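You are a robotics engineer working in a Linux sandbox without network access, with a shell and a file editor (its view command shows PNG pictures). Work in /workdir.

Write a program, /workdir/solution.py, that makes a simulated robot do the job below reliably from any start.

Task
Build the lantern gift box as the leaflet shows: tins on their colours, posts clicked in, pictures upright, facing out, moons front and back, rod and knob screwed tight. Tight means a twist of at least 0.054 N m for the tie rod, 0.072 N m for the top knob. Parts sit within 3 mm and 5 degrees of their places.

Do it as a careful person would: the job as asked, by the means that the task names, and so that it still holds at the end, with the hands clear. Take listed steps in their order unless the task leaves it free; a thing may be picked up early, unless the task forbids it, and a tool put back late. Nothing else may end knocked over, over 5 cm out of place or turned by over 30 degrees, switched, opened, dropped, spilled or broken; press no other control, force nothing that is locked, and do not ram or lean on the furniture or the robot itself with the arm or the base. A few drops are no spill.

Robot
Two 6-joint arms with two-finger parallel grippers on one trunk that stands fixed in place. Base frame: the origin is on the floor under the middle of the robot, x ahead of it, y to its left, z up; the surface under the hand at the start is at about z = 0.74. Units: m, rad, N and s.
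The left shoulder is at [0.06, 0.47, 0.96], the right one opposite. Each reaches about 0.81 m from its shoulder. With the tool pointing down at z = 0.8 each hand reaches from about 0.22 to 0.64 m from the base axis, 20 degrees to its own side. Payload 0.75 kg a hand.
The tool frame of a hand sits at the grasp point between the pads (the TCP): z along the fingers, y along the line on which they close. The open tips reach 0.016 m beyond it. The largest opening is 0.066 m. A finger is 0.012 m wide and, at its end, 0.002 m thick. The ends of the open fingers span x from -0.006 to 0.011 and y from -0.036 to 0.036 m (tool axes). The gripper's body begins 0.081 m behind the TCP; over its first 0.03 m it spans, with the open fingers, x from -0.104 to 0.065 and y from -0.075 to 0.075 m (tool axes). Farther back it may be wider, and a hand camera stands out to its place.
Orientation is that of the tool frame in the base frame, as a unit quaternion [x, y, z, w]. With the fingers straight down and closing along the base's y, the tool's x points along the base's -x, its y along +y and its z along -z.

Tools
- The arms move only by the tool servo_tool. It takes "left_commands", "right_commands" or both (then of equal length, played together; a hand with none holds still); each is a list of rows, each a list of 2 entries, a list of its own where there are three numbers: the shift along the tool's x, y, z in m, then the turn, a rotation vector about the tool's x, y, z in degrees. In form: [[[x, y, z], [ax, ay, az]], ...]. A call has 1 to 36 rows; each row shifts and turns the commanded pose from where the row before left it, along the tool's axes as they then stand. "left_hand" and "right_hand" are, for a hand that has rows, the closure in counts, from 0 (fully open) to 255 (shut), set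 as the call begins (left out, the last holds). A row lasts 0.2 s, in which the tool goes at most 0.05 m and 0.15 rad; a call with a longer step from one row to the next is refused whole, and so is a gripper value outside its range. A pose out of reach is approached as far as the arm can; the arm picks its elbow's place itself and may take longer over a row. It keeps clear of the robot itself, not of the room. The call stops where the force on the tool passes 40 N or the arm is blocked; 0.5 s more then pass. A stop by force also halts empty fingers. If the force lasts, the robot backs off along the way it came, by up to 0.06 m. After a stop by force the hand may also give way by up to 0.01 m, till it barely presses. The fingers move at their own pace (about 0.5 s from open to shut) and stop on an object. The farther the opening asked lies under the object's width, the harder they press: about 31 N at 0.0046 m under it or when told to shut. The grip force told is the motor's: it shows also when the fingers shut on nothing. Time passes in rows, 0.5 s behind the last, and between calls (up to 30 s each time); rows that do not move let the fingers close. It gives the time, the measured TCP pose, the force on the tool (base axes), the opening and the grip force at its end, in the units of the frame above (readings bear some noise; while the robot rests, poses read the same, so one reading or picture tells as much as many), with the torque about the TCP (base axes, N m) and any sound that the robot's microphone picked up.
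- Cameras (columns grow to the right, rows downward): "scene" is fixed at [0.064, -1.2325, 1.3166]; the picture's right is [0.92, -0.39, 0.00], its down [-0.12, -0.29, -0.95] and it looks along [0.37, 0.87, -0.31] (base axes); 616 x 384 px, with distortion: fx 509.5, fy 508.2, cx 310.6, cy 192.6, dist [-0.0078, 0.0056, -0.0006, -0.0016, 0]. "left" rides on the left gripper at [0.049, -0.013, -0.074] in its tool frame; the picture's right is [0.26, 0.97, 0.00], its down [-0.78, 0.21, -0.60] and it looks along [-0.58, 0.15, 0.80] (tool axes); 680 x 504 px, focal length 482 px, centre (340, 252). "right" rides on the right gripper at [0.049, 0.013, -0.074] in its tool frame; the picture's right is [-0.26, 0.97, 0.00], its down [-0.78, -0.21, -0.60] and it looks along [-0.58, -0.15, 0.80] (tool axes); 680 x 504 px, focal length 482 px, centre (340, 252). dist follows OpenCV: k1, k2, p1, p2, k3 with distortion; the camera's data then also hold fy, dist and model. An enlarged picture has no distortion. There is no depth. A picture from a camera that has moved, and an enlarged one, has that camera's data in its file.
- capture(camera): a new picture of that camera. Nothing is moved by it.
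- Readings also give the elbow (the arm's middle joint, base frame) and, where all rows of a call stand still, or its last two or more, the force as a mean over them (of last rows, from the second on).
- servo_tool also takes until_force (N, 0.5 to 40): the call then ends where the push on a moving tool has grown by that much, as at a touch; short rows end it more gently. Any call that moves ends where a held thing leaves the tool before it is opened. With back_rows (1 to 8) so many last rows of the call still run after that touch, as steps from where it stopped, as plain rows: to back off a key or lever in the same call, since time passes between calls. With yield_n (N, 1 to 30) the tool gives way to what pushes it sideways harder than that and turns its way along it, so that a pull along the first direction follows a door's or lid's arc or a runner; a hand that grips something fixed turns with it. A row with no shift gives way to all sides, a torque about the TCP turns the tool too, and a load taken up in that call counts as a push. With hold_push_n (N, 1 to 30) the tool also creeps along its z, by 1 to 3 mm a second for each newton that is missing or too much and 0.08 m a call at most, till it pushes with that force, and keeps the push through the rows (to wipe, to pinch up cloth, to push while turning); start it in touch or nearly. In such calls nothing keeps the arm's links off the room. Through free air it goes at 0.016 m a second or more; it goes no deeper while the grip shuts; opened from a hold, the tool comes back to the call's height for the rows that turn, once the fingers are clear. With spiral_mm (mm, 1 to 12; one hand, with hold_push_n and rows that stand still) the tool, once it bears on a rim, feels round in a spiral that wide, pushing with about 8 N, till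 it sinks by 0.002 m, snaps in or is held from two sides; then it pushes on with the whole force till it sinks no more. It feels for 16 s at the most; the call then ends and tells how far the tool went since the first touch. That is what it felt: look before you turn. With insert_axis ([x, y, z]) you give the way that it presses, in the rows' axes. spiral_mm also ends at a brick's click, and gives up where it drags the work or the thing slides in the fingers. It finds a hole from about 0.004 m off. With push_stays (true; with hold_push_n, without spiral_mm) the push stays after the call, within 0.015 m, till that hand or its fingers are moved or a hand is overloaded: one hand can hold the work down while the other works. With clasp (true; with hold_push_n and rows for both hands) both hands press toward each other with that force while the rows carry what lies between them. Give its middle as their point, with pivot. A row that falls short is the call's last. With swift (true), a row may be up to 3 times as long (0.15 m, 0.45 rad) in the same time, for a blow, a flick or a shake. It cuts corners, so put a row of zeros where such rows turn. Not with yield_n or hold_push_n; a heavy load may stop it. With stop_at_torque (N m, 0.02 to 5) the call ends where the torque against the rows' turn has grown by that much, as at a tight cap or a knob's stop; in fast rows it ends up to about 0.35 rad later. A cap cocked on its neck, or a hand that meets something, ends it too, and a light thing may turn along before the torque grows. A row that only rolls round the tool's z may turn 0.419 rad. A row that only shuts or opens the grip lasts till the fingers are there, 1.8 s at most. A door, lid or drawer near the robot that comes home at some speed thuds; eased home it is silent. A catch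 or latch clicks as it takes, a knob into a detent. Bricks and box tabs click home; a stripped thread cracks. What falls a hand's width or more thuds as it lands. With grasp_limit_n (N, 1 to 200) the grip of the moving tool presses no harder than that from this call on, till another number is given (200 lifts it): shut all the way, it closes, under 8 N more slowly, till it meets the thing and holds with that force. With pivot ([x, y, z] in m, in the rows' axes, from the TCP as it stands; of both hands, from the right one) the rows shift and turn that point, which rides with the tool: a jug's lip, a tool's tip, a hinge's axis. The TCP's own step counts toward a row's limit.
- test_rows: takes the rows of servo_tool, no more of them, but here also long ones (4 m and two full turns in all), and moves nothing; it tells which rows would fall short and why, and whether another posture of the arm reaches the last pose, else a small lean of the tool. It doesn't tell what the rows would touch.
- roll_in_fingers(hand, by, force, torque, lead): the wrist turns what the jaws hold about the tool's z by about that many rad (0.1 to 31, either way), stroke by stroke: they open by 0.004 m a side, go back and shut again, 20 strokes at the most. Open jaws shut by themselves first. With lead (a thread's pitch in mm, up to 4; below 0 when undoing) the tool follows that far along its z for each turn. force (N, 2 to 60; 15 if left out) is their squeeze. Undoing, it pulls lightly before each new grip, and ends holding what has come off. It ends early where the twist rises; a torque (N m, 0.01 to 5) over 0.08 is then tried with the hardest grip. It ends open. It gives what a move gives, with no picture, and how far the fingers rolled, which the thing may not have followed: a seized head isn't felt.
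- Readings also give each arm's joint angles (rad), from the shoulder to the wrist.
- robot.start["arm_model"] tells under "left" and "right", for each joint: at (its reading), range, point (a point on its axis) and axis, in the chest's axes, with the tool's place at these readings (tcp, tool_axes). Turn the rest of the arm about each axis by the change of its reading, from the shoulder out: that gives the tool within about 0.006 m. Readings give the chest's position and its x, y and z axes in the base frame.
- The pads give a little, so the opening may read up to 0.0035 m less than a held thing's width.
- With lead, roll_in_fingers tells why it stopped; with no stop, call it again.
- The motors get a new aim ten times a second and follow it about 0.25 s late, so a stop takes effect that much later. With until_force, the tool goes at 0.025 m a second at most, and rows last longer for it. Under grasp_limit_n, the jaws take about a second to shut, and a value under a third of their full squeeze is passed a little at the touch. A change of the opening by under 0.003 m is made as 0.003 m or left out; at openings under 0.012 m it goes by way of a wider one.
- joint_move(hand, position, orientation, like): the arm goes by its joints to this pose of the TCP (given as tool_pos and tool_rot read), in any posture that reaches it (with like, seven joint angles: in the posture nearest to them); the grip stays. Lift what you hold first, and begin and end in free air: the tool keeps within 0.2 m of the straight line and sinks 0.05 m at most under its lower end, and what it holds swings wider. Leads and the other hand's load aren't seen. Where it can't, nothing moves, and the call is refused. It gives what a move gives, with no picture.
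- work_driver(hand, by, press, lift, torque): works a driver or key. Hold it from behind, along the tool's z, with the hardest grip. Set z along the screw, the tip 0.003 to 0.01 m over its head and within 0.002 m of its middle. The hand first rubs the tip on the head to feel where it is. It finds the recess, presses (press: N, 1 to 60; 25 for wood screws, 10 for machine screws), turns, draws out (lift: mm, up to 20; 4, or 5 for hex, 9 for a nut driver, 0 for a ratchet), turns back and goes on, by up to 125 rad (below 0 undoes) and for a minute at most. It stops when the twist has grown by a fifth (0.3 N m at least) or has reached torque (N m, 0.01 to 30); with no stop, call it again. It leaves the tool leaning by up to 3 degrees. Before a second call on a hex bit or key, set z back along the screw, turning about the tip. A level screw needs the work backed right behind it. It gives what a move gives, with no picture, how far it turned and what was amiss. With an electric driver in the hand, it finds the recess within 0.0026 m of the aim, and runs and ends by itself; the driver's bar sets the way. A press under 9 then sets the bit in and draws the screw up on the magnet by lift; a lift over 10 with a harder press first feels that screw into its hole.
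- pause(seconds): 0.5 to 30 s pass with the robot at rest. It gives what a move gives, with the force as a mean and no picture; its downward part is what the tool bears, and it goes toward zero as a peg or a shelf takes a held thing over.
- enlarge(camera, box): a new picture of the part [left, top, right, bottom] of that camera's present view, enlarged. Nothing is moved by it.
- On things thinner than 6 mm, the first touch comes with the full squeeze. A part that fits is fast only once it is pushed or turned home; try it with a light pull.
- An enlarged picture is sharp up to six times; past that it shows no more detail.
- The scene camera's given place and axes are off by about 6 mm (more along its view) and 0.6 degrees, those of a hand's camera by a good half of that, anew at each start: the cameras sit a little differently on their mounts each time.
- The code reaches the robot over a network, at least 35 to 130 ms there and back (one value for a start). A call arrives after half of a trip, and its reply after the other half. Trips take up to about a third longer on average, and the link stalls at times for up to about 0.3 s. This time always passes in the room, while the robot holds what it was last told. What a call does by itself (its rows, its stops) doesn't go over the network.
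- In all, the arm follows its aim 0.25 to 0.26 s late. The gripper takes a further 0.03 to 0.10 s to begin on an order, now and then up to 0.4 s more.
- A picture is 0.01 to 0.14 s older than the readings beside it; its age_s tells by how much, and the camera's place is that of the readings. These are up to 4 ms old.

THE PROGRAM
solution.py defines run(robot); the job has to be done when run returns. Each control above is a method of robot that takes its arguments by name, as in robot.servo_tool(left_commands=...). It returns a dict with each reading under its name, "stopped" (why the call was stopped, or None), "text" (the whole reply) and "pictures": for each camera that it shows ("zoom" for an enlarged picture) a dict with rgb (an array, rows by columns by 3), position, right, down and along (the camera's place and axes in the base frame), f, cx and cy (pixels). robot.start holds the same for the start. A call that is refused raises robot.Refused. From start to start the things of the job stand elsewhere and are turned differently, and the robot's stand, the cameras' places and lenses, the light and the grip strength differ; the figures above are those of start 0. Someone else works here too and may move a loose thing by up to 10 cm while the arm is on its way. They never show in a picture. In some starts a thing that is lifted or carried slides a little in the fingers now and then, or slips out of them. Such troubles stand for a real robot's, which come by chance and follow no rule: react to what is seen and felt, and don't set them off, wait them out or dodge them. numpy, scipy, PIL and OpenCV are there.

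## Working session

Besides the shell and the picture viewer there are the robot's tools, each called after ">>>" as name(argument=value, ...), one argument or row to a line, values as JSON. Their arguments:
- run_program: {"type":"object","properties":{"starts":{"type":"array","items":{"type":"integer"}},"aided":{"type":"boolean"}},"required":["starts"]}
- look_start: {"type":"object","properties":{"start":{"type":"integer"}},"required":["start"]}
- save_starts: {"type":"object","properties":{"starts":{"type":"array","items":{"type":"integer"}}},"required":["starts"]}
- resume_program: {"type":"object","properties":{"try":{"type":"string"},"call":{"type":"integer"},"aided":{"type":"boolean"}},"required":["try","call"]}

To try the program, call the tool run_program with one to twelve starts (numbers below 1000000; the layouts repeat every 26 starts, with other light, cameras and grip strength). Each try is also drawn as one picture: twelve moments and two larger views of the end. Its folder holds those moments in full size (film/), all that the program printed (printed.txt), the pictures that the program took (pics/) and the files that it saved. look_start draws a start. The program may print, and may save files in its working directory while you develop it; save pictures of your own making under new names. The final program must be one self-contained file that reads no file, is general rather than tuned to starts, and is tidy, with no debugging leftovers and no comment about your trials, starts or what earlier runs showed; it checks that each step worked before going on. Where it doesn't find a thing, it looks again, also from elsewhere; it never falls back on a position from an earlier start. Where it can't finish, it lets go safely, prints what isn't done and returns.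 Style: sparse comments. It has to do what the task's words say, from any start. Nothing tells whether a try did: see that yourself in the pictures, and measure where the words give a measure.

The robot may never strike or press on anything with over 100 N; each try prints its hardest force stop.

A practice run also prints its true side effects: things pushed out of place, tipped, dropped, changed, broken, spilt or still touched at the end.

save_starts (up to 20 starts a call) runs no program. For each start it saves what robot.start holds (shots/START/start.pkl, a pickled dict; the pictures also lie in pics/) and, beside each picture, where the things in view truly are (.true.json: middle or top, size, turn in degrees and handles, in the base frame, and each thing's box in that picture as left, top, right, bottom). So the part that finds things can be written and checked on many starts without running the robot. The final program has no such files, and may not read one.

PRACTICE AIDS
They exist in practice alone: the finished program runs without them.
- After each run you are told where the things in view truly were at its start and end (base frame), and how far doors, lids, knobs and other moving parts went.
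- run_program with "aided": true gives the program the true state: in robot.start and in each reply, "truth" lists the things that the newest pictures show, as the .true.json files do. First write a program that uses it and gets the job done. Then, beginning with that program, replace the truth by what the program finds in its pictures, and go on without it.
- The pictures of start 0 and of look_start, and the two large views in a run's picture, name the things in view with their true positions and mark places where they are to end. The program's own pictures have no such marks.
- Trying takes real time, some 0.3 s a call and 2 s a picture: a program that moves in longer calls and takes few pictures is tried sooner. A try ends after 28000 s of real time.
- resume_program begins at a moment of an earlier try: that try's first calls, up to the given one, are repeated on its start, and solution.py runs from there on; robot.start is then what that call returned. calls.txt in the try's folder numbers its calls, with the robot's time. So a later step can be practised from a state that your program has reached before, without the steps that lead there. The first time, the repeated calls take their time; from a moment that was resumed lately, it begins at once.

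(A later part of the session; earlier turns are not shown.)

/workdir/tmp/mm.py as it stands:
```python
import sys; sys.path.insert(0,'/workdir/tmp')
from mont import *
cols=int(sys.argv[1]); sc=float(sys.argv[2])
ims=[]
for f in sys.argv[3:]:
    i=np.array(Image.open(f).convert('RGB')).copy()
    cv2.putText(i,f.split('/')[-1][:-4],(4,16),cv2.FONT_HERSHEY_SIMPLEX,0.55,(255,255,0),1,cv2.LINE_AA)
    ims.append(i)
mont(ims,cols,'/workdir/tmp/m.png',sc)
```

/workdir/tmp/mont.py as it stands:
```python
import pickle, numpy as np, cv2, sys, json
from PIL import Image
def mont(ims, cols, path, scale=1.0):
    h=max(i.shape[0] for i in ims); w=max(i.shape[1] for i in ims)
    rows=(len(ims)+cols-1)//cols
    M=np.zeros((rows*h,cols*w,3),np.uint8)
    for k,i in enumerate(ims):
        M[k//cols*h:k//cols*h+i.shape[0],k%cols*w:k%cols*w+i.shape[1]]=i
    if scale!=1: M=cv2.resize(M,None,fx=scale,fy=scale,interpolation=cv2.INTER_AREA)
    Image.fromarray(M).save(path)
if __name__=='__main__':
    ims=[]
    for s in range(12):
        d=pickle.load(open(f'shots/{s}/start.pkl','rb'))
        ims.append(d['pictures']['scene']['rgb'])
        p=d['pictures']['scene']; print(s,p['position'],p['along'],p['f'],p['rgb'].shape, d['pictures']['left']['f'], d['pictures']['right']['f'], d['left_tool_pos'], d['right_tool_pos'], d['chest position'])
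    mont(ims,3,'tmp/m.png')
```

>>> run_program(
  starts=[163,164,165,166,167,168,169,170,171,172,173,174],
  aided=true,
)

```text
start 163: the program ran to its end; ended at 1996 s after 969 calls; force stops 0; side effects: none; picture: runs/075_start163/film.png
truly, at the start (base frame, m): lantern base middle [0.556, -0.121, 0.76], turned -3.0 degrees; tea tin middle [0.451, 0.116, 0.799], turned -87.0 degrees; tea tin middle [0.444, 0.252, 0.799], turned -87.0 degrees; tea tin middle [0.454, 0.048, 0.799], turned -87.0 degrees; tea tin middle [0.447, 0.184, 0.799], turned -87.0 degrees; moon panel middle [0.601, 0.225, 0.815], turned -87.0 degrees; blossom panel middle [0.607, 0.089, 0.815], turned -87.0 degrees; moon panel middle [0.663, 0.228, 0.815], turned -87.0 degrees; blossom panel middle [0.67, 0.092, 0.815], turned -87.0 degrees; large roof middle [0.624, -0.365, 0.775], turned -84.0 degrees; small roof middle [0.451, -0.34, 0.766], turned -84.0 degrees; corner post middle [0.521, 0.205, 0.825], turned -87.0 degrees; corner post middle [0.524, 0.153, 0.825], turned -87.0 degrees; corner post middle [0.526, 0.101, 0.825], turned -87.0 degrees; corner post middle [0.529, 0.049, 0.825], turned -87.0 degrees; tie rod middle [0.519, 0.257, 0.852], turned -87.0 degrees
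truly, at the end (base frame, m): lantern base middle [0.278, -0.004, 0.76], turned 1.0 degrees; moon panel middle [0.279, -0.07, 0.836], turned 1.0 degrees; moon panel middle [0.278, 0.062, 0.836], turned -180.0 degrees; large roof middle [0.278, -0.004, 0.92], turned 1.0 degrees; small roof middle [0.277, -0.004, 0.958], turned -90.0 degrees; corner post middle [0.213, -0.071, 0.83], turned 91.0 degrees; corner post middle [0.345, -0.069, 0.83], turned -89.0 degrees; corner post middle [0.343, 0.063, 0.83], turned -179.0 degrees; top knob middle [0.278, -0.004, 0.994], turned 153.0 degrees; orange t-shirt middle [0.471, 0.618, 0.776], its own corners (two of the hem, then the upper outer ends) [[0.475, 0.539, 0.745], [0.467, 0.611, 0.745], [0.569, 0.667, 0.745], [0.394, 0.563, 0.745]], the middle of its top edge [0.493, 0.702, 0.749], 20% lying open; roof board middle [0.559, -0.372, 0.747], turned -84.0 degrees; garment tub middle [0.48, 0.615, 0.782], turned 0.0 degrees

start 164: the program ran to its end; ended at 2142 s after 1080 calls; force stops 0; side effects: none; picture: runs/075_start164/film.png
truly, at the start (base frame, m): lantern base middle [0.543, -0.003, 0.76], turned -96.0 degrees; tea tin middle [0.449, 0.223, 0.799], turned -92.0 degrees; tea tin middle [0.454, 0.359, 0.799], turned -92.0 degrees; tea tin middle [0.446, 0.155, 0.799], turned -92.0 degrees; tea tin middle [0.451, 0.291, 0.799], turned -92.0 degrees; moon panel middle [0.607, 0.319, 0.815], turned -92.0 degrees; blossom panel middle [0.602, 0.183, 0.815], turned -92.0 degrees; moon panel middle [0.67, 0.316, 0.815], turned -92.0 degrees; blossom panel middle [0.665, 0.181, 0.815], turned -92.0 degrees; large roof middle [0.62, -0.26, 0.775], turned -100.0 degrees; small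 roof middle [0.46, -0.19, 0.766], turned -100.0 degrees; corner post middle [0.527, 0.306, 0.825], turned -92.0 degrees; corner post middle [0.525, 0.254, 0.825], turned -92.0 degrees; corner post middle [0.523, 0.202, 0.825], turned -92.0 degrees; corner post middle [0.521, 0.15, 0.825], turned -92.0 degrees; tie rod middle [0.529, 0.358, 0.852], turned -92.0 degrees
truly, at the end (base frame, m): lantern base middle [0.285, -0.002, 0.76], turned -90.0 degrees; moon panel middle [0.219, -0.002, 0.836], turned -91.0 degrees; blossom panel middle [0.286, 0.064, 0.836], turned 180.0 degrees; large roof middle [0.285, -0.003, 0.92], turned 0.0 degrees; small roof middle [0.286, -0.003, 0.958], turned -90.0 degrees; corner post middle [0.218, -0.068, 0.83], turned 90.0 degrees; corner post middle [0.351, 0.063, 0.83], turned 180.0 degrees; top knob middle [0.285, -0.002, 0.994], turned 99.0 degrees; lantern parts stand middle [0.553, 0.257, 0.753], turned -90.0 degrees; roof board middle [0.557, -0.249, 0.747], turned -100.0 degrees

start 165: the program ran to its end; ended at 1942 s after 945 calls; force stops 0; side effects: none; picture: runs/075_start165/film.png
truly, at the start (base frame, m): lantern base middle [0.516, -0.008, 0.76], turned -91.0 degrees; tea tin middle [0.442, 0.211, 0.799], turned -92.0 degrees; tea tin middle [0.445, 0.347, 0.799], turned -92.0 degrees; tea tin middle [0.44, 0.143, 0.799], turned -92.0 degrees; tea tin middle [0.443, 0.279, 0.799], turned -92.0 degrees; moon panel middle [0.599, 0.308, 0.815], turned -92.0 degrees; blossom panel middle [0.596, 0.172, 0.815], turned -92.0 degrees; moon panel middle [0.662, 0.307, 0.815], turned -92.0 degrees; blossom panel middle [0.658, 0.171, 0.815], turned -92.0 degrees; large roof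 middle [0.637, -0.246, 0.775], turned -91.0 degrees; small roof middle [0.422, -0.196, 0.766], turned -167.0 degrees; corner post middle [0.519, 0.295, 0.825], turned -92.0 degrees; corner post middle [0.517, 0.243, 0.825], turned -92.0 degrees; corner post middle [0.516, 0.191, 0.825], turned -92.0 degrees; corner post middle [0.515, 0.139, 0.825], turned -92.0 degrees; tie rod middle [0.52, 0.347, 0.852], turned -92.0 degrees
truly, at the end (base frame, m): lantern base middle [0.284, 0.0, 0.76], turned -90.0 degrees; blossom panel middle [0.284, -0.067, 0.836], turned 0.0 degrees; moon panel middle [0.217, 0.001, 0.836], turned -91.0 degrees; blossom panel middle [0.285, 0.066, 0.836], turned 180.0 degrees; large roof middle [0.283, -0.001, 0.92], turned 0.0 degrees; small roof middle [0.283, -0.001, 0.958], turned -92.0 degrees; corner post middle [0.217, -0.066, 0.83], turned 90.0 degrees; corner post middle [0.349, -0.067, 0.83], turned 90.0 degrees; corner post middle [0.218, 0.066, 0.83], turned -91.0 degrees; top knob middle [0.284, 0.0, 0.994], turned -25.0 degrees; lantern parts stand middle [0.547, 0.241, 0.753], turned -91.0 degrees

start 166: the program ran to its end; ended at 2400 s after 1262 calls; force stops 0; side effects: none; picture: runs/075_start166/film.png
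truly, at the start (base frame, m): lantern base middle [0.533, 0.0, 0.76], turned 88.0 degrees; tea tin middle [0.455, 0.226, 0.799], turned -90.0 degrees; tea tin middle [0.455, 0.362, 0.799], turned -90.0 degrees; tea tin middle [0.455, 0.158, 0.799], turned -90.0 degrees; tea tin middle [0.455, 0.294, 0.799], turned -90.0 degrees; moon panel middle [0.61, 0.328, 0.815], turned -90.0 degrees; blossom panel middle [0.61, 0.192, 0.815], turned -90.0 degrees; moon panel middle [0.673, 0.328, 0.815], turned -90.0 degrees; blossom panel middle [0.673, 0.192, 0.815], turned -90.0 degrees; large roof middle [0.64, -0.245, 0.775], turned -90.0 degrees; small roof middle [0.428, -0.168, 0.766], turned 96.0 degrees; corner post middle [0.53, 0.312, 0.825], turned -90.0 degrees; corner post middle [0.53, 0.26, 0.825], turned -90.0 degrees; corner post middle [0.53, 0.208, 0.825], turned -90.0 degrees; corner post middle [0.53, 0.156, 0.825], turned -90.0 degrees; tie rod middle [0.53, 0.364, 0.852], turned -90.0 degrees
truly, at the end (base frame, m): lantern base middle [0.273, -0.002, 0.76], turned 88.0 degrees; blossom panel middle [0.271, -0.068, 0.836], turned -2.0 degrees; moon panel middle [0.207, 0.0, 0.836], turned -92.0 degrees; large roof middle [0.274, -0.002, 0.92], turned -2.0 degrees; small roof middle [0.274, -0.002, 0.958], turned 178.0 degrees; corner post middle [0.205, -0.066, 0.83], turned 89.0 degrees; corner post middle [0.337, -0.07, 0.83], turned -92.0 degrees; corner post middle [0.209, 0.066, 0.83], turned -91.0 degrees; corner post middle [0.341, 0.062, 0.83], turned -91.0 degrees; top knob middle [0.273, -0.002, 0.994], turned -4.0 degrees; lantern parts stand middle [0.557, 0.262, 0.753], turned -89.0 degrees

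start 167: the program ran to its end; ended at 2242 s after 1134 calls; force stops 0; side effects: none; picture: runs/075_start167/film.png
truly, at the start (base frame, m): lantern base middle [0.616, -0.118, 0.76], turned 178.0 degrees; tea tin middle [0.455, 0.126, 0.799], turned -90.0 degrees; tea tin middle [0.455, 0.262, 0.799], turned -90.0 degrees; tea tin middle [0.455, 0.058, 0.799], turned -90.0 degrees; tea tin middle [0.455, 0.194, 0.799], turned -90.0 degrees; moon panel middle [0.61, 0.228, 0.815], turned -90.0 degrees; blossom panel middle [0.61, 0.092, 0.815], turned -90.0 degrees; moon panel middle [0.673, 0.228, 0.815], turned -90.0 degrees; blossom panel middle [0.673, 0.092, 0.815], turned -90.0 degrees; large roof middle [0.625, -0.343, 0.775], turned -89.0 degrees; small roof middle [0.44, -0.27, 0.766], turned 84.0 degrees; corner post middle [0.53, 0.212, 0.825], turned -90.0 degrees; corner post middle [0.53, 0.16, 0.825], turned -90.0 degrees; corner post middle [0.53, 0.108, 0.825], turned -90.0 degrees; corner post middle [0.53, 0.056, 0.825], turned -90.0 degrees; tie rod middle [0.53, 0.264, 0.852], turned -90.0 degrees
truly, at the end (base frame, m): lantern base middle [0.281, 0.006, 0.76], turned 176.0 degrees; moon panel middle [0.276, -0.061, 0.836], turned -4.0 degrees; moon panel middle [0.286, 0.072, 0.836], turned 176.0 degrees; large roof middle [0.281, 0.006, 0.92], turned -4.0 degrees; small roof middle [0.28, 0.005, 0.958], turned 176.0 degrees; corner post middle [0.21, -0.055, 0.83], turned 86.0 degrees; corner post middle [0.342, -0.065, 0.83], turned -93.0 degrees; corner post middle [0.351, 0.067, 0.83], turned 176.0 degrees; top knob middle [0.281, 0.006, 0.994], turned 116.0 degrees; orange t-shirt middle [0.47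, 0.618, 0.776], its own corners (two of the hem, then the upper outer ends) [[0.475, 0.539, 0.745], [0.467, 0.611, 0.745], [0.569, 0.668, 0.745], [0.394, 0.563, 0.745]], the middle of its top edge [0.493, 0.702, 0.749], 20% lying open; garment tub middle [0.48, 0.615, 0.782], turned 0.0 degrees; roof board middle [0.56, -0.344, 0.747], turned -89.0 degrees

start 168: the program ran to its end; ended at 1130 s after 529 calls; force stops 0; side effects: none; picture: runs/075_start168/film.png
truly, at the start (base frame, m): lantern base middle [0.492, -0.101, 0.76], turned -102.0 degrees; tea tin middle [0.468, 0.124, 0.799], turned -87.0 degrees; tea tin middle [0.462, 0.26, 0.799], turned -87.0 degrees; tea tin middle [0.471, 0.056, 0.799], turned -87.0 degrees; tea tin middle [0.465, 0.192, 0.799], turned -87.0 degrees; moon panel middle [0.619, 0.232, 0.815], turned -87.0 degrees; blossom panel middle [0.625, 0.097, 0.815], turned -87.0 degrees; moon panel middle [0.681, 0.235, 0.815], turned -87.0 degrees; blossom panel middle [0.687, 0.099, 0.815], turned -87.0 degrees; large roof middle [0.593, -0.395, 0.775], turned 89.0 degrees; small roof middle [0.426, -0.298, 0.766], turned 99.0 degrees; corner post middle [0.539, 0.213, 0.825], turned -87.0 degrees; corner post middle [0.542, 0.161, 0.825], turned -87.0 degrees; corner post middle [0.544, 0.109, 0.825], turned -87.0 degrees; corner post middle [0.546, 0.057, 0.825], turned -87.0 degrees; tie rod middle [0.537, 0.265, 0.852], turned -87.0 degrees
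truly, at the end (base frame, m): lantern base middle [0.278, 0.001, 0.76], turned -90.0 degrees; tea tin middle [0.249, 0.029, 0.8], turned 103.0 degrees; tea tin middle [0.249, -0.028, 0.8], turned -92.0 degrees; tea tin middle [0.307, -0.029, 0.8], turned -135.0 degrees; tea tin middle [0.306, 0.029, 0.8], turned -59.0 degrees; moon panel middle [0.619, 0.232, 0.815], turned -87.0 degrees; blossom panel middle [0.625, 0.097, 0.815], turned -87.0 degrees; moon panel middle [0.682, 0.235, 0.815], turned -87.0 degrees; blossom panel middle [0.688, 0.099, 0.815], turned -87.0 degrees; large roof middle [0.593, -0.395, 0.775], turned 89.0 degrees; small roof middle [0.426, -0.298, 0.766], turned 99.0 degrees; corner post middle [0.283, -0.156, 0.749], turned -176.0 degrees; corner post middle [0.344, -0.066, 0.83], turned 180.0 degrees; corner post middle [0.212, 0.067, 0.83], turned -179.0 degrees; corner post middle [0.344, 0.066, 0.83], turned -90.0 degrees; tie rod middle [0.537, 0.265, 0.852], turned -87.0 degrees
post 4 no way to take the post

start 169: the program ran to its end; ended at 2499 s after 1215 calls; force stops 0; side effects: none; picture: runs/075_start169/film.png
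truly, at the start (base frame, m): lantern base middle [0.492, -0.108, 0.76], turned 11.0 degrees; tea tin middle [0.468, 0.118, 0.799], turned -84.0 degrees; tea tin middle [0.454, 0.253, 0.799], turned -84.0 degrees; tea tin middle [0.474, 0.05, 0.799], turned -84.0 degrees; tea tin middle [0.461, 0.185, 0.799], turned -84.0 degrees; moon panel middle [0.612, 0.234, 0.815], turned -84.0 degrees; blossom panel middle [0.625, 0.099, 0.815], turned -84.0 degrees; moon panel middle [0.674, 0.24, 0.815], turned -84.0 degrees; blossom panel middle [0.688, 0.105, 0.815], turned -84.0 degrees; large roof middle [0.625, -0.344, 0.775], turned -90.0 degrees; small roof middle [0.426, -0.327, 0.766], turned 176.0 degrees; corner post middle [0.534, 0.211, 0.825], turned -84.0 degrees; corner post middle [0.539, 0.159, 0.825], turned -84.0 degrees; corner post middle [0.544, 0.107, 0.825], turned -84.0 degrees; corner post middle [0.549, 0.055, 0.825], turned -84.0 degrees; tie rod middle [0.529, 0.262, 0.852], turned -84.0 degrees
truly, at the end (base frame, m): lantern base middle [0.29, -0.002, 0.76], turned 0.0 degrees; moon panel middle [0.291, -0.069, 0.836], turned 0.0 degrees; moon panel middle [0.29, 0.064, 0.836], turned -180.0 degrees; blossom panel middle [0.223, -0.002, 0.836], turned -90.0 degrees; large roof middle [0.29, -0.003, 0.92], turned 0.0 degrees; small roof middle [0.29, -0.002, 0.958], turned -90.0 degrees; corner post middle [0.224, -0.069, 0.83], turned 90.0 degrees; corner post middle [0.356, -0.068, 0.83], turned -90.0 degrees; corner post middle [0.223, 0.063, 0.83], turned -89.0 degrees; corner post middle [0.355, 0.064, 0.83], turned -91.0 degrees; top knob middle [0.289, -0.002, 0.994], turned -111.0 degrees; orange t-shirt middle [0.471, 0.618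, 0.776], its own corners (two of the hem, then the upper outer ends) [[0.475, 0.539, 0.745], [0.467, 0.611, 0.745], [0.569, 0.667, 0.745], [0.394, 0.563, 0.745]], the middle of its top edge [0.493, 0.702, 0.749], 20% lying open; garment tub middle [0.48, 0.615, 0.782], turned 0.0 degrees; roof board middle [0.557, -0.348, 0.747], turned -88.0 degrees

start 170: the program ran to its end; ended at 1838 s after 875 calls; force stops 4, the hardest at 50 N; side effects: lb panel2 is still touched; picture: runs/075_start170/film.png
truly, at the start (base frame, m): lantern base middle [0.5, -0.122, 0.76], turned 83.0 degrees; tea tin middle [0.47, 0.128, 0.799], turned -94.0 degrees; tea tin middle [0.479, 0.264, 0.799], turned -94.0 degrees; tea tin middle [0.465, 0.06, 0.799], turned -94.0 degrees; tea tin middle [0.474, 0.196, 0.799], turned -94.0 degrees; moon panel middle [0.631, 0.219, 0.815], turned -94.0 degrees; blossom panel middle [0.622, 0.083, 0.815], turned -94.0 degrees; moon panel middle [0.694, 0.215, 0.815], turned -94.0 degrees; blossom panel middle [0.685, 0.079, 0.815], turned -94.0 degrees; large roof middle [0.623, -0.366, 0.775], turned -95.0 degrees; small roof middle [0.457, -0.31, 0.766], turned -95.0 degrees; corner post middle [0.551, 0.209, 0.825], turned -94.0 degrees; corner post middle [0.547, 0.157, 0.825], turned -94.0 degrees; corner post middle [0.543, 0.105, 0.825], turned -94.0 degrees; corner post middle [0.54, 0.053, 0.825], turned -94.0 degrees; tie rod middle [0.554, 0.26, 0.852], turned -94.0 degrees
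truly, at the end (base frame, m): lantern base middle [0.269, -0.013, 0.76], turned 85.0 degrees; tea tin middle [0.296, -0.044, 0.8], turned -139.0 degrees; tea tin middle [0.301, 0.014, 0.8], turned -97.0 degrees; tea tin middle [0.243, 0.019, 0.8], turned -142.0 degrees; tea tin middle [0.238, -0.039, 0.8], turned -95.0 degrees; moon panel middle [0.335, -0.019, 0.836], turned 85.0 degrees; blossom panel middle [0.263, -0.079, 0.836], turned -5.0 degrees; moon panel middle [0.259, 0.109, 0.827], turned -95.0 degrees; blossom panel middle [0.646, 0.124, 0.815], turned -77.0 degrees; large roof middle [0.623, -0.366, 0.775], turned -95.0 degrees; small roof middle [0.457, -0.31, 0.766], turned -95.0 degrees; corner post middle [0.198, -0.074, 0.83], turned 85.0 degrees; corner post middle [0.33, -0.085, 0.83], turned -96.0 degrees; corner post middle [0.209, 0.058, 0.83], turned 175.0 degrees; corner post middle [0.341, 0.047, 0.83], turned 175.0 degrees; tie rod middle [0.269, -0.013, 0.879], turned -80.0 degrees
panel 3 capped
<run_path>.Trouble: the left arm can't reach there

start 171: the program ran to its end; ended at 977 s after 375 calls; force stops 0; side effects: none; picture: runs/075_start171/film.png
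truly, at the start (base frame, m): lantern base middle [0.559, -0.065, 0.76], turned -93.0 degrees; tea tin middle [0.466, 0.17, 0.799], turned -90.0 degrees; tea tin middle [0.465, 0.306, 0.799], turned -90.0 degrees; tea tin middle [0.466, 0.102, 0.799], turned -90.0 degrees; tea tin middle [0.466, 0.238, 0.799], turned -90.0 degrees; moon panel middle [0.621, 0.273, 0.815], turned -90.0 degrees; blossom panel middle [0.621, 0.137, 0.815], turned -90.0 degrees; moon panel middle [0.683, 0.273, 0.815], turned -90.0 degrees; blossom panel middle [0.684, 0.137, 0.815], turned -90.0 degrees; large roof middle [0.623, -0.322, 0.775], turned -95.0 degrees; small roof middle [0.435, -0.245, 0.766], turned -24.0 degrees; corner post middle [0.541, 0.256, 0.825], turned -90.0 degrees; corner post middle [0.541, 0.204, 0.825], turned -90.0 degrees; corner post middle [0.541, 0.152, 0.825], turned -90.0 degrees; corner post middle [0.541, 0.1, 0.825], turned -90.0 degrees; tie rod middle [0.54, 0.308, 0.852], turned -90.0 degrees
truly, at the end (base frame, m): lantern base middle [0.274, 0.006, 0.76], turned -90.0 degrees; tea tin middle [0.245, 0.035, 0.8], turned -90.0 degrees; tea tin middle [0.245, -0.023, 0.8], turned -91.0 degrees; tea tin middle [0.304, -0.024, 0.8], turned -135.0 degrees; tea tin middle [0.303, 0.035, 0.8], turned -90.0 degrees; moon panel middle [0.621, 0.273, 0.815], turned -90.0 degrees; blossom panel middle [0.621, 0.137, 0.815], turned -90.0 degrees; moon panel middle [0.684, 0.273, 0.815], turned -90.0 degrees; blossom panel middle [0.684, 0.137, 0.815], turned -90.0 degrees; large roof middle [0.623, -0.322, 0.775], turned -95.0 degrees; small roof middle [0.435, -0.245, 0.766], turned -24.0 degrees; corner post middle [0.195, -0.019, 0.781],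 turned -2.0 degrees; corner post middle [0.34, -0.06, 0.83], turned -90.0 degrees; corner post middle [0.208, 0.071, 0.83], turned -89.0 degrees; corner post middle [0.34, 0.072, 0.83], turned 180.0 degrees; tie rod middle [0.54, 0.308, 0.852], turned -90.0 degrees
post 4 no way to take the post

start 172: the program ran to its end; ended at 1500 s after 805 calls; force stops 0; side effects: none; picture: runs/075_start172/film.png
truly, at the start (base frame, m): lantern base middle [0.548, -0.067, 0.76], turned -159.0 degrees; tea tin middle [0.455, 0.176, 0.799], turned -90.0 degrees; tea tin middle [0.455, 0.312, 0.799], turned -90.0 degrees; tea tin middle [0.455, 0.108, 0.799], turned -90.0 degrees; tea tin middle [0.455, 0.244, 0.799], turned -90.0 degrees; moon panel middle [0.61, 0.278, 0.815], turned -90.0 degrees; blossom panel middle [0.61, 0.142, 0.815], turned -90.0 degrees; moon panel middle [0.673, 0.278, 0.815], turned -90.0 degrees; blossom panel middle [0.673, 0.142, 0.815], turned -90.0 degrees; large roof middle [0.626, -0.321, 0.775], turned -93.0 degrees; small roof middle [0.459, -0.269, 0.766], turned -93.0 degrees; corner post middle [0.53, 0.262, 0.825], turned -90.0 degrees; corner post middle [0.53, 0.21, 0.825], turned -90.0 degrees; corner post middle [0.53, 0.158, 0.825], turned -90.0 degrees; corner post middle [0.53, 0.106, 0.825], turned -90.0 degrees; tie rod middle [0.53, 0.314, 0.852], turned -90.0 degrees
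truly, at the end (base frame, m): lantern base middle [0.289, 0.002, 0.76], turned 178.0 degrees; moon panel middle [0.287, -0.064, 0.836], turned -3.0 degrees; moon panel middle [0.292, 0.068, 0.836], turned 178.0 degrees; blossom panel middle [0.223, 0.005, 0.836], turned -93.0 degrees; large roof middle [0.288, 0.002, 0.92], turned -2.0 degrees; small roof middle [0.288, 0.003, 0.959], turned -3.0 degrees; corner post middle [0.22, -0.061, 0.83], turned 88.0 degrees; corner post middle [0.352, -0.067, 0.83], turned 88.0 degrees; corner post middle [0.226, 0.071, 0.83], turned -93.0 degrees; corner post middle [0.358, 0.065, 0.83], turned -92.0 degrees; tie rod middle [0.289, 0.002, 0.879], turned -78.0 degrees; top knob middle [0.648, -0.027, 0.754], turned -71.0 degrees; roof board middle [0.561, -0.317, 0.747], turned -93.0 degrees; orange t-shirt middle [0.47, 0.668, 0.776], its own corners (two of the hem, then the upper outer ends) [[0.475, 0.589, 0.745], [0.467, 0.661, 0.745], [0.569, 0.718, 0.745], [0.394, 0.613, 0.745]], the middle of its top edge [0.493, 0.752, 0.749], 20% lying open
the top knob no way to take the knob

start 173: the program ran to its end; ended at 2244 s after 959 calls; force stops 0; side effects: none; picture: runs/075_start173/film.png
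truly, at the start (base frame, m): lantern base middle [0.527, -0.011, 0.76], turned -103.0 degrees; tea tin middle [0.446, 0.222, 0.799], turned -92.0 degrees; tea tin middle [0.451, 0.358, 0.799], turned -92.0 degrees; tea tin middle [0.443, 0.154, 0.799], turned -92.0 degrees; tea tin middle [0.448, 0.29, 0.799], turned -92.0 degrees; moon panel middle [0.605, 0.318, 0.815], turned -92.0 degrees; blossom panel middle [0.599, 0.182, 0.815], turned -92.0 degrees; moon panel middle [0.667, 0.315, 0.815], turned -92.0 degrees; blossom panel middle [0.662, 0.179, 0.815], turned -92.0 degrees; large roof middle [0.64, -0.245, 0.775], turned -90.0 degrees; small roof middle [0.424, -0.194, 0.766], turned 87.0 degrees; corner post middle [0.524, 0.305, 0.825], turned -92.0 degrees; corner post middle [0.522, 0.253, 0.825], turned -92.0 degrees; corner post middle [0.52, 0.201, 0.825], turned -92.0 degrees; corner post middle [0.518, 0.149, 0.825], turned -92.0 degrees; tie rod middle [0.526, 0.357, 0.852], turned -92.0 degrees
truly, at the end (base frame, m): lantern base middle [0.281, -0.004, 0.76], turned -92.0 degrees; moon panel middle [0.347, -0.006, 0.836], turned 89.0 degrees; blossom panel middle [0.28, -0.07, 0.836], turned -2.0 degrees; moon panel middle [0.215, -0.002, 0.836], turned -92.0 degrees; blossom panel middle [0.284, 0.063, 0.836], turned 178.0 degrees; large roof middle [0.465, -0.067, 0.837], turned -51.0 degrees; small roof middle [0.424, -0.194, 0.766], turned 87.0 degrees; corner post middle [0.214, -0.068, 0.83], turned 88.0 degrees; corner post middle [0.345, -0.072, 0.83], turned 88.0 degrees; corner post middle [0.217, 0.064, 0.83], turned -92.0 degrees; corner post middle [0.349, 0.06, 0.83], turned -92.0 degrees; tie rod middle [0.281, -0.004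, 0.879], turned -77.0 degrees; top knob middle [0.458, -0.385, 0.754], turned 9.0 degrees; lantern parts stand middle [0.54, 0.244, 0.753], turned -81.0 degrees
the large roof capped

start 174: the program ran to its end; ended at 1692 s after 463 calls; force stops 2, the hardest at 46 N; side effects: none; picture: runs/075_start174/film.png
truly, at the start (base frame, m): lantern base middle [0.523, 0.002, 0.76], turned -176.0 degrees; tea tin middle [0.459, 0.224, 0.799], turned -89.0 degrees; tea tin middle [0.455, 0.36, 0.799], turned -89.0 degrees; tea tin middle [0.461, 0.156, 0.799], turned -89.0 degrees; tea tin middle [0.457, 0.292, 0.799], turned -89.0 degrees; moon panel middle [0.611, 0.33, 0.815], turned -89.0 degrees; blossom panel middle [0.615, 0.194, 0.815], turned -89.0 degrees; moon panel middle [0.674, 0.332, 0.815], turned -89.0 degrees; blossom panel middle [0.677, 0.196, 0.815], turned -89.0 degrees; large roof middle [0.64, -0.245, 0.775], turned -90.0 degrees; small roof middle [0.437, -0.19, 0.766], turned -120.0 degrees; corner post middle [0.532, 0.312, 0.825], turned -89.0 degrees; corner post middle [0.533, 0.26, 0.825], turned -89.0 degrees; corner post middle [0.534, 0.208, 0.825], turned -89.0 degrees; corner post middle [0.536, 0.156, 0.825], turned -89.0 degrees; tie rod middle [0.53, 0.364, 0.852], turned -89.0 degrees
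truly, at the end (base frame, m): lantern base middle [0.272, 0.001, 0.76], turned 178.0 degrees; tea tin middle [0.301, 0.028, 0.8], turned -88.0 degrees; tea tin middle [0.243, 0.031, 0.8], turned 69.0 degrees; tea tin middle [0.461, 0.156, 0.799], turned -89.0 degrees; moon panel middle [0.611, 0.33, 0.815], turned -89.0 degrees; blossom panel middle [0.615, 0.194, 0.815], turned -89.0 degrees; moon panel middle [0.674, 0.332, 0.815], turned -89.0 degrees; blossom panel middle [0.677, 0.196, 0.815], turned -89.0 degrees; large roof middle [0.64, -0.245, 0.775], turned -90.0 degrees; small roof middle [0.437, -0.19, 0.766], turned -120.0 degrees; corner post middle [0.532, 0.312, 0.825], turned -89.0 degrees; corner post middle [0.533, 0.26, 0.825], turned -89.0 degrees; corner post middle [0.534, 0.208, 0.825], turned -89.0 degrees; corner post middle [0.536, 0.156, 0.825], turned -89.0 degrees; tie rod middle [0.53, 0.364, 0.852], turned -89.0 degrees; top knob middle [0.459, -0.385, 0.754], turned 44.0 degrees
the purple tin no way to take the tin
```

```bash
cd /workdir; for s in $(seq 163 174); do echo "== $s"; grep -hE "DROP|OUTCOME" runs/075_start$s/log.txt | cut -c1-120; done; python tmp/mm.py 3 0.8 runs/075_start{168,170,171,172,173,174}/film/11*
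```

```text
== 163
[671] DROP large roof way [ 0.56 -0.2   0.89]
[721] OUTCOME the large roof way ok 66
[735] DROP small roof way [ 0.42 -0.12  0.94]
[780] OUTCOME the small roof way ok 59
== 164
[96] DROP tin way [0.45 0.22 0.86]
[138] OUTCOME the green tin way ok 53
[201] DROP post way [0.42 0.07 0.81]
[283] OUTCOME post 1 way ok 92
[719] DROP panel way [0.29 0.21 0.79]
[796] OUTCOME panel 4 way ok 103
[879] DROP knob lift [ 0.41 -0.37  0.77]
[1059] OUTCOME the top knob lift ok 196
== 165
[696] DROP large roof way [ 0.53 -0.11  0.92]
[745] OUTCOME the large roof way ok 92
[758] DROP small roof way [0.27 0.   1.03]
[767] OUTCOME the small roof way ok 22
== 166
[127] DROP tin lift [0.45 0.23 0.77]
[207] OUTCOME the green tin lift ok 89
[217] DROP tin way [0.43 0.2  0.86]
[262] OUTCOME the purple tin way ok 55
[812] DROP panel way [0.36 0.18 0.85]
[928] OUTCOME panel 4 way ok 129
[985] DROP small roof way [ 0.26 -0.05  1.11]
[1026] OUTCOME the small roof way ok 56
[1043] DROP knob way [ 0.3  -0.03  1.04]
[1241] OUTCOME the top knob way ok 215
== 167
[136] DROP tin way [ 0.3  -0.03  0.85]
[203] OUTCOME the purple tin way ok 77
[746] DROP small roof way [ 0.34 -0.05  1.02]
[789] OUTCOME the small roof way ok 57
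[808] DROP knob way [ 0.28 -0.02  1.06]
[1111] OUTCOME the top knob way ok 322
== 168
[135] DROP tin lift [0.47 0.12 0.78]
[216] OUTCOME the green tin lift ok 89
[227] DROP tin way [0.43 0.13 0.8 ]
[290] OUTCOME the purple tin way ok 74
[326] DROP post way [0.38 0.06 0.81]
[409] OUTCOME post 1 way ok 91
[487] DROP post way [ 0.22 -0.08  0.94]
[524] OUTCOME post 4 way no way to take the post 49
== 169
[97] DROP tin way [ 0.25 -0.03  0.86]
[166] OUTCOME the green tin way ok 82
[176] DROP tin way [0.41 0.14 0.8 ]
[238] OUTCOME the purple tin way ok 72
[249] DROP tin way [0.45 0.05 0.79]
[293] OUTCOME the white tin way ok 55
[777] DROP large roof lift [ 0.62 -0.34  0.77]
[828] OUTCOME the large roof lift ok 68
[882] DROP knob way [ 0.35 -0.35  0.78]
[1190] OUTCOME the top knob way ok 328
== 170
[160] DROP tin lift [0.47 0.06 0.79]
[205] OUTCOME the white tin lift ok 57
[601] DROP panel way [0.26 0.25 0.79]
[872] OUTCOME panel 3 way capped 301
== 171
[320] DROP post way [ 0.22 -0.08  0.91]
[370] OUTCOME post 4 way no way to take the post 61
== 172
[745] DROP knob way [ 0.34 -0.05  1.02]
[800] OUTCOME the top knob way no way to take the knob 71
== 173
[146] DROP tin way [ 0.3  -0.03  0.8 ]
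[213] OUTCOME the white tin way ok 78
[670] DROP large roof way [ 0.46 -0.06  0.99]
[954] OUTCOME the large roof way capped 302
== 174
[92] DROP tin way [0.45 0.32 0.89]
[191] OUTCOME the orange tin way ok 109
[227] DROP tin way [ 0.31 -0.03  0.86]
[458] OUTCOME the purple tin way no way to take the tin 239
```

View /workdir/tmp/m.png

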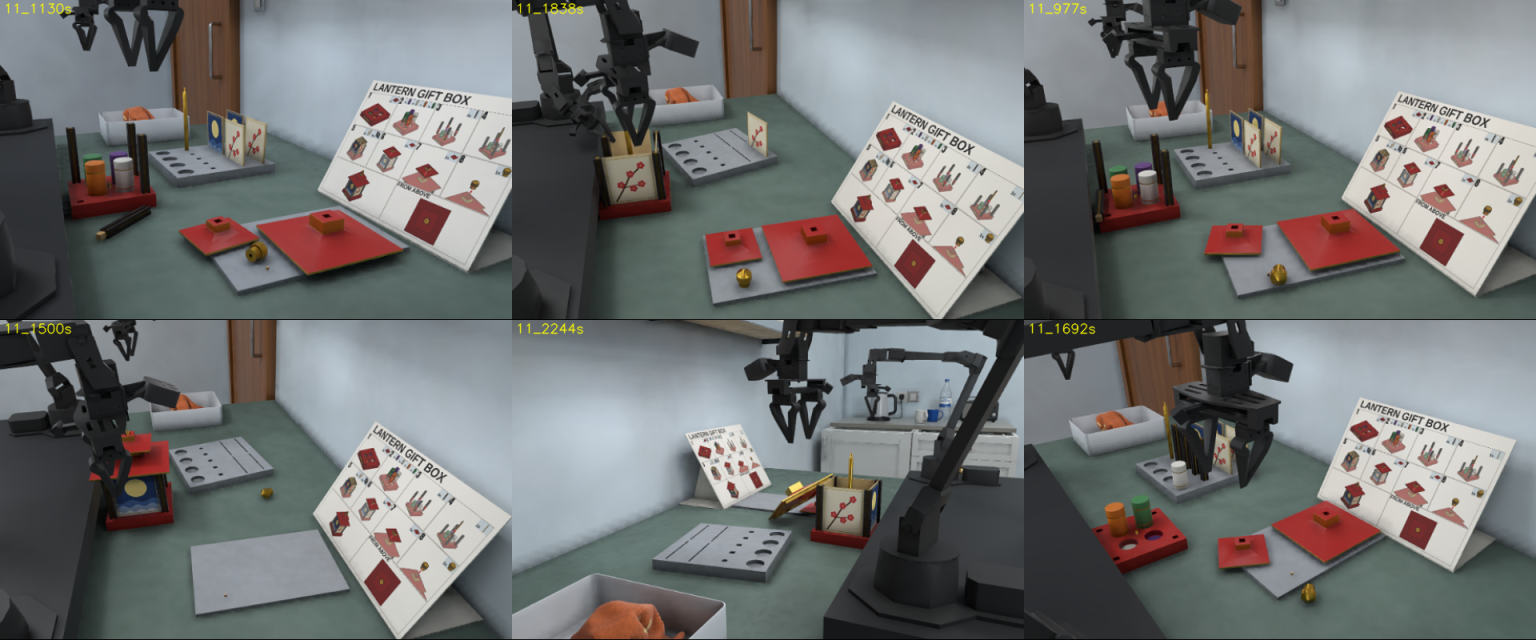

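```bash
cd /workdir && diff -r src tmp/src_074 && echo same; cat build.py; wc -l src/*.py; ls dev
```

```text
same
import sys,glob,re
final='final' in sys.argv
parts=[open(f).read().rstrip('\n')+'\n' for f in sorted(glob.glob('src/*.py'))]
s='\n\n'.join(parts)
if final:
    s=''.join(l for l in s.splitlines(True) if not l.rstrip().endswith('#dbg'))
else:
    s+='\n\n'+open('dev/dbg.py').read()
    for f in sys.argv[1:]: s+='\n\n'+open(f).read()
open('solution.py','w').write(s)
compile(s,'solution.py','exec')
   131 src/a_geom.py
   501 src/b_vision.py
   156 src/c_parts.py
   373 src/d_arm.py
   318 src/e_cell.py
   406 src/f_find.py
   857 src/g_job.py
    78 src/h_run.py
  2820 total
aided.py
dbg.py
drop.py
dry.py
e1.py
e10.py
e11.py
e12.py
e13.py
e14.py
e15.py
e16.py
e17.py
e18.py
e19.py
e2.py
e20.py
e21.py
e22.py
e23.py
e24.py
e25.py
e3.py
e4.py
e5.py
e6.py
e7.py
e8.py
e9.py
full.py
meas.py
res.py
tools.py
x0.py
```

```bash
cd /workdir && python build.py final && wc solution.py && grep -n "dbg\|note(\|snap(\|stats\|CALLS\|SPENT\|import \|pickle\|open(" solution.py; cat src/h_run.py
```

```text
  2769  18322 144090 solution.py
2:import functools
3:import itertools
5:import cv2
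6:import numpy as np
7:from scipy.spatial import ConvexHull
8:from scipy.spatial.transform import Rotation
class Lantern(Job):
    done = 0

    def steps(self):
        step = functools.partial
        return [("finding the rack", self.survey_rack), ("finding the base", self.survey_base),
                ("finding the roofs", step(self.find_roofs, self.roofs)), ("the base", self.place_base),
                *[(f"the {colour} tin", step(self.place_tin, i)) for i, colour in enumerate(COLOURS)],
                *[(f"post {i + 1}", step(self.place_post, i)) for i in range(4)],
                ("the tie rod", self.place_rod),
                *[(f"panel {n + 1}", step(self.place_panel, i)) for n, i in enumerate((1, 0, 3, 2))],
                ("the large roof", step(self.place_roof, self.roofs[0], LARGE_ROOF, 130)),
                ("the small roof", step(self.place_roof, self.roofs[1], SMALL_ROOF, 174)),
                ("the top knob", self.place_knob), ("putting the rack back", self.return_rack)]

    def recover(self):
        """Gets the hands clear and finds what has gone astray."""
        for arm in self.arms:
            arm.ease()
            if arm.load is None and arm.opening < 0.05:
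                arm.grip(arm.opening + 0.016)
            self.back_off(arm)
        while self.astray:
            body = self.astray[-1]
            if body in (self.base, self.rack):
                self.relocate(body)
            else:
                self.find_part(body)
            self.astray.remove(body)

    def persist(self, step):
        """Tries a step till it works, looking from other places each time; gives the last trouble if it never does."""
        self.stray, self.astray, last = 0.0, [], None
        for attempt in range(10):
            try:
                if attempt:
                    self.stray = self.dice.uniform(-18, 18) if attempt > 1 else 0.0
                    self.recover()
                if self.done > 3 and attempt < 6 and self.roofs[0].parent is not self.base:
                    self.place_base(0.018)
                step()
                return None
            except Exception as trouble:
                last = trouble
                note("RETRY", trouble if isinstance(trouble, Trouble) else "CRASH " + repr(trouble), [f"{f.name}:{f.lineno}" for f in __import__("traceback").extract_tb(trouble.__traceback__)][1:])  #dbg
                if isinstance(trouble, Missing) and trouble.body not in self.astray:
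                    self.astray.append(trouble.body)
        return last

    def let_go(self, arm):
        """Puts what the hand holds back where it came from, and clears the hand."""
        self.astray = []
        self.recover()
        if arm.load is not None:
            part = arm.load
            self.put_down(arm, part, part.origin)
            self.recover()
        self.rest(arm)

    def build(self):
        steps = self.steps()
        while self.done < len(steps):
            note("STEP", self.done, steps[self.done][0])  #dbg
            trouble = self.persist(steps[self.done][1])
            if trouble:
                print(f"Stopped because {trouble}. Not done: {', '.join(name for name, _ in steps[self.done:])}.")
                break
            self.done += 1
            save(self, f"step{self.done}")  #dbg
        for arm in self.arms:
            try:
                self.let_go(arm)
            except Exception as trouble:
                print(f"The {arm.side} hand isn't parked because {trouble}.")


def run(robot):
    Lantern(robot).build()
```

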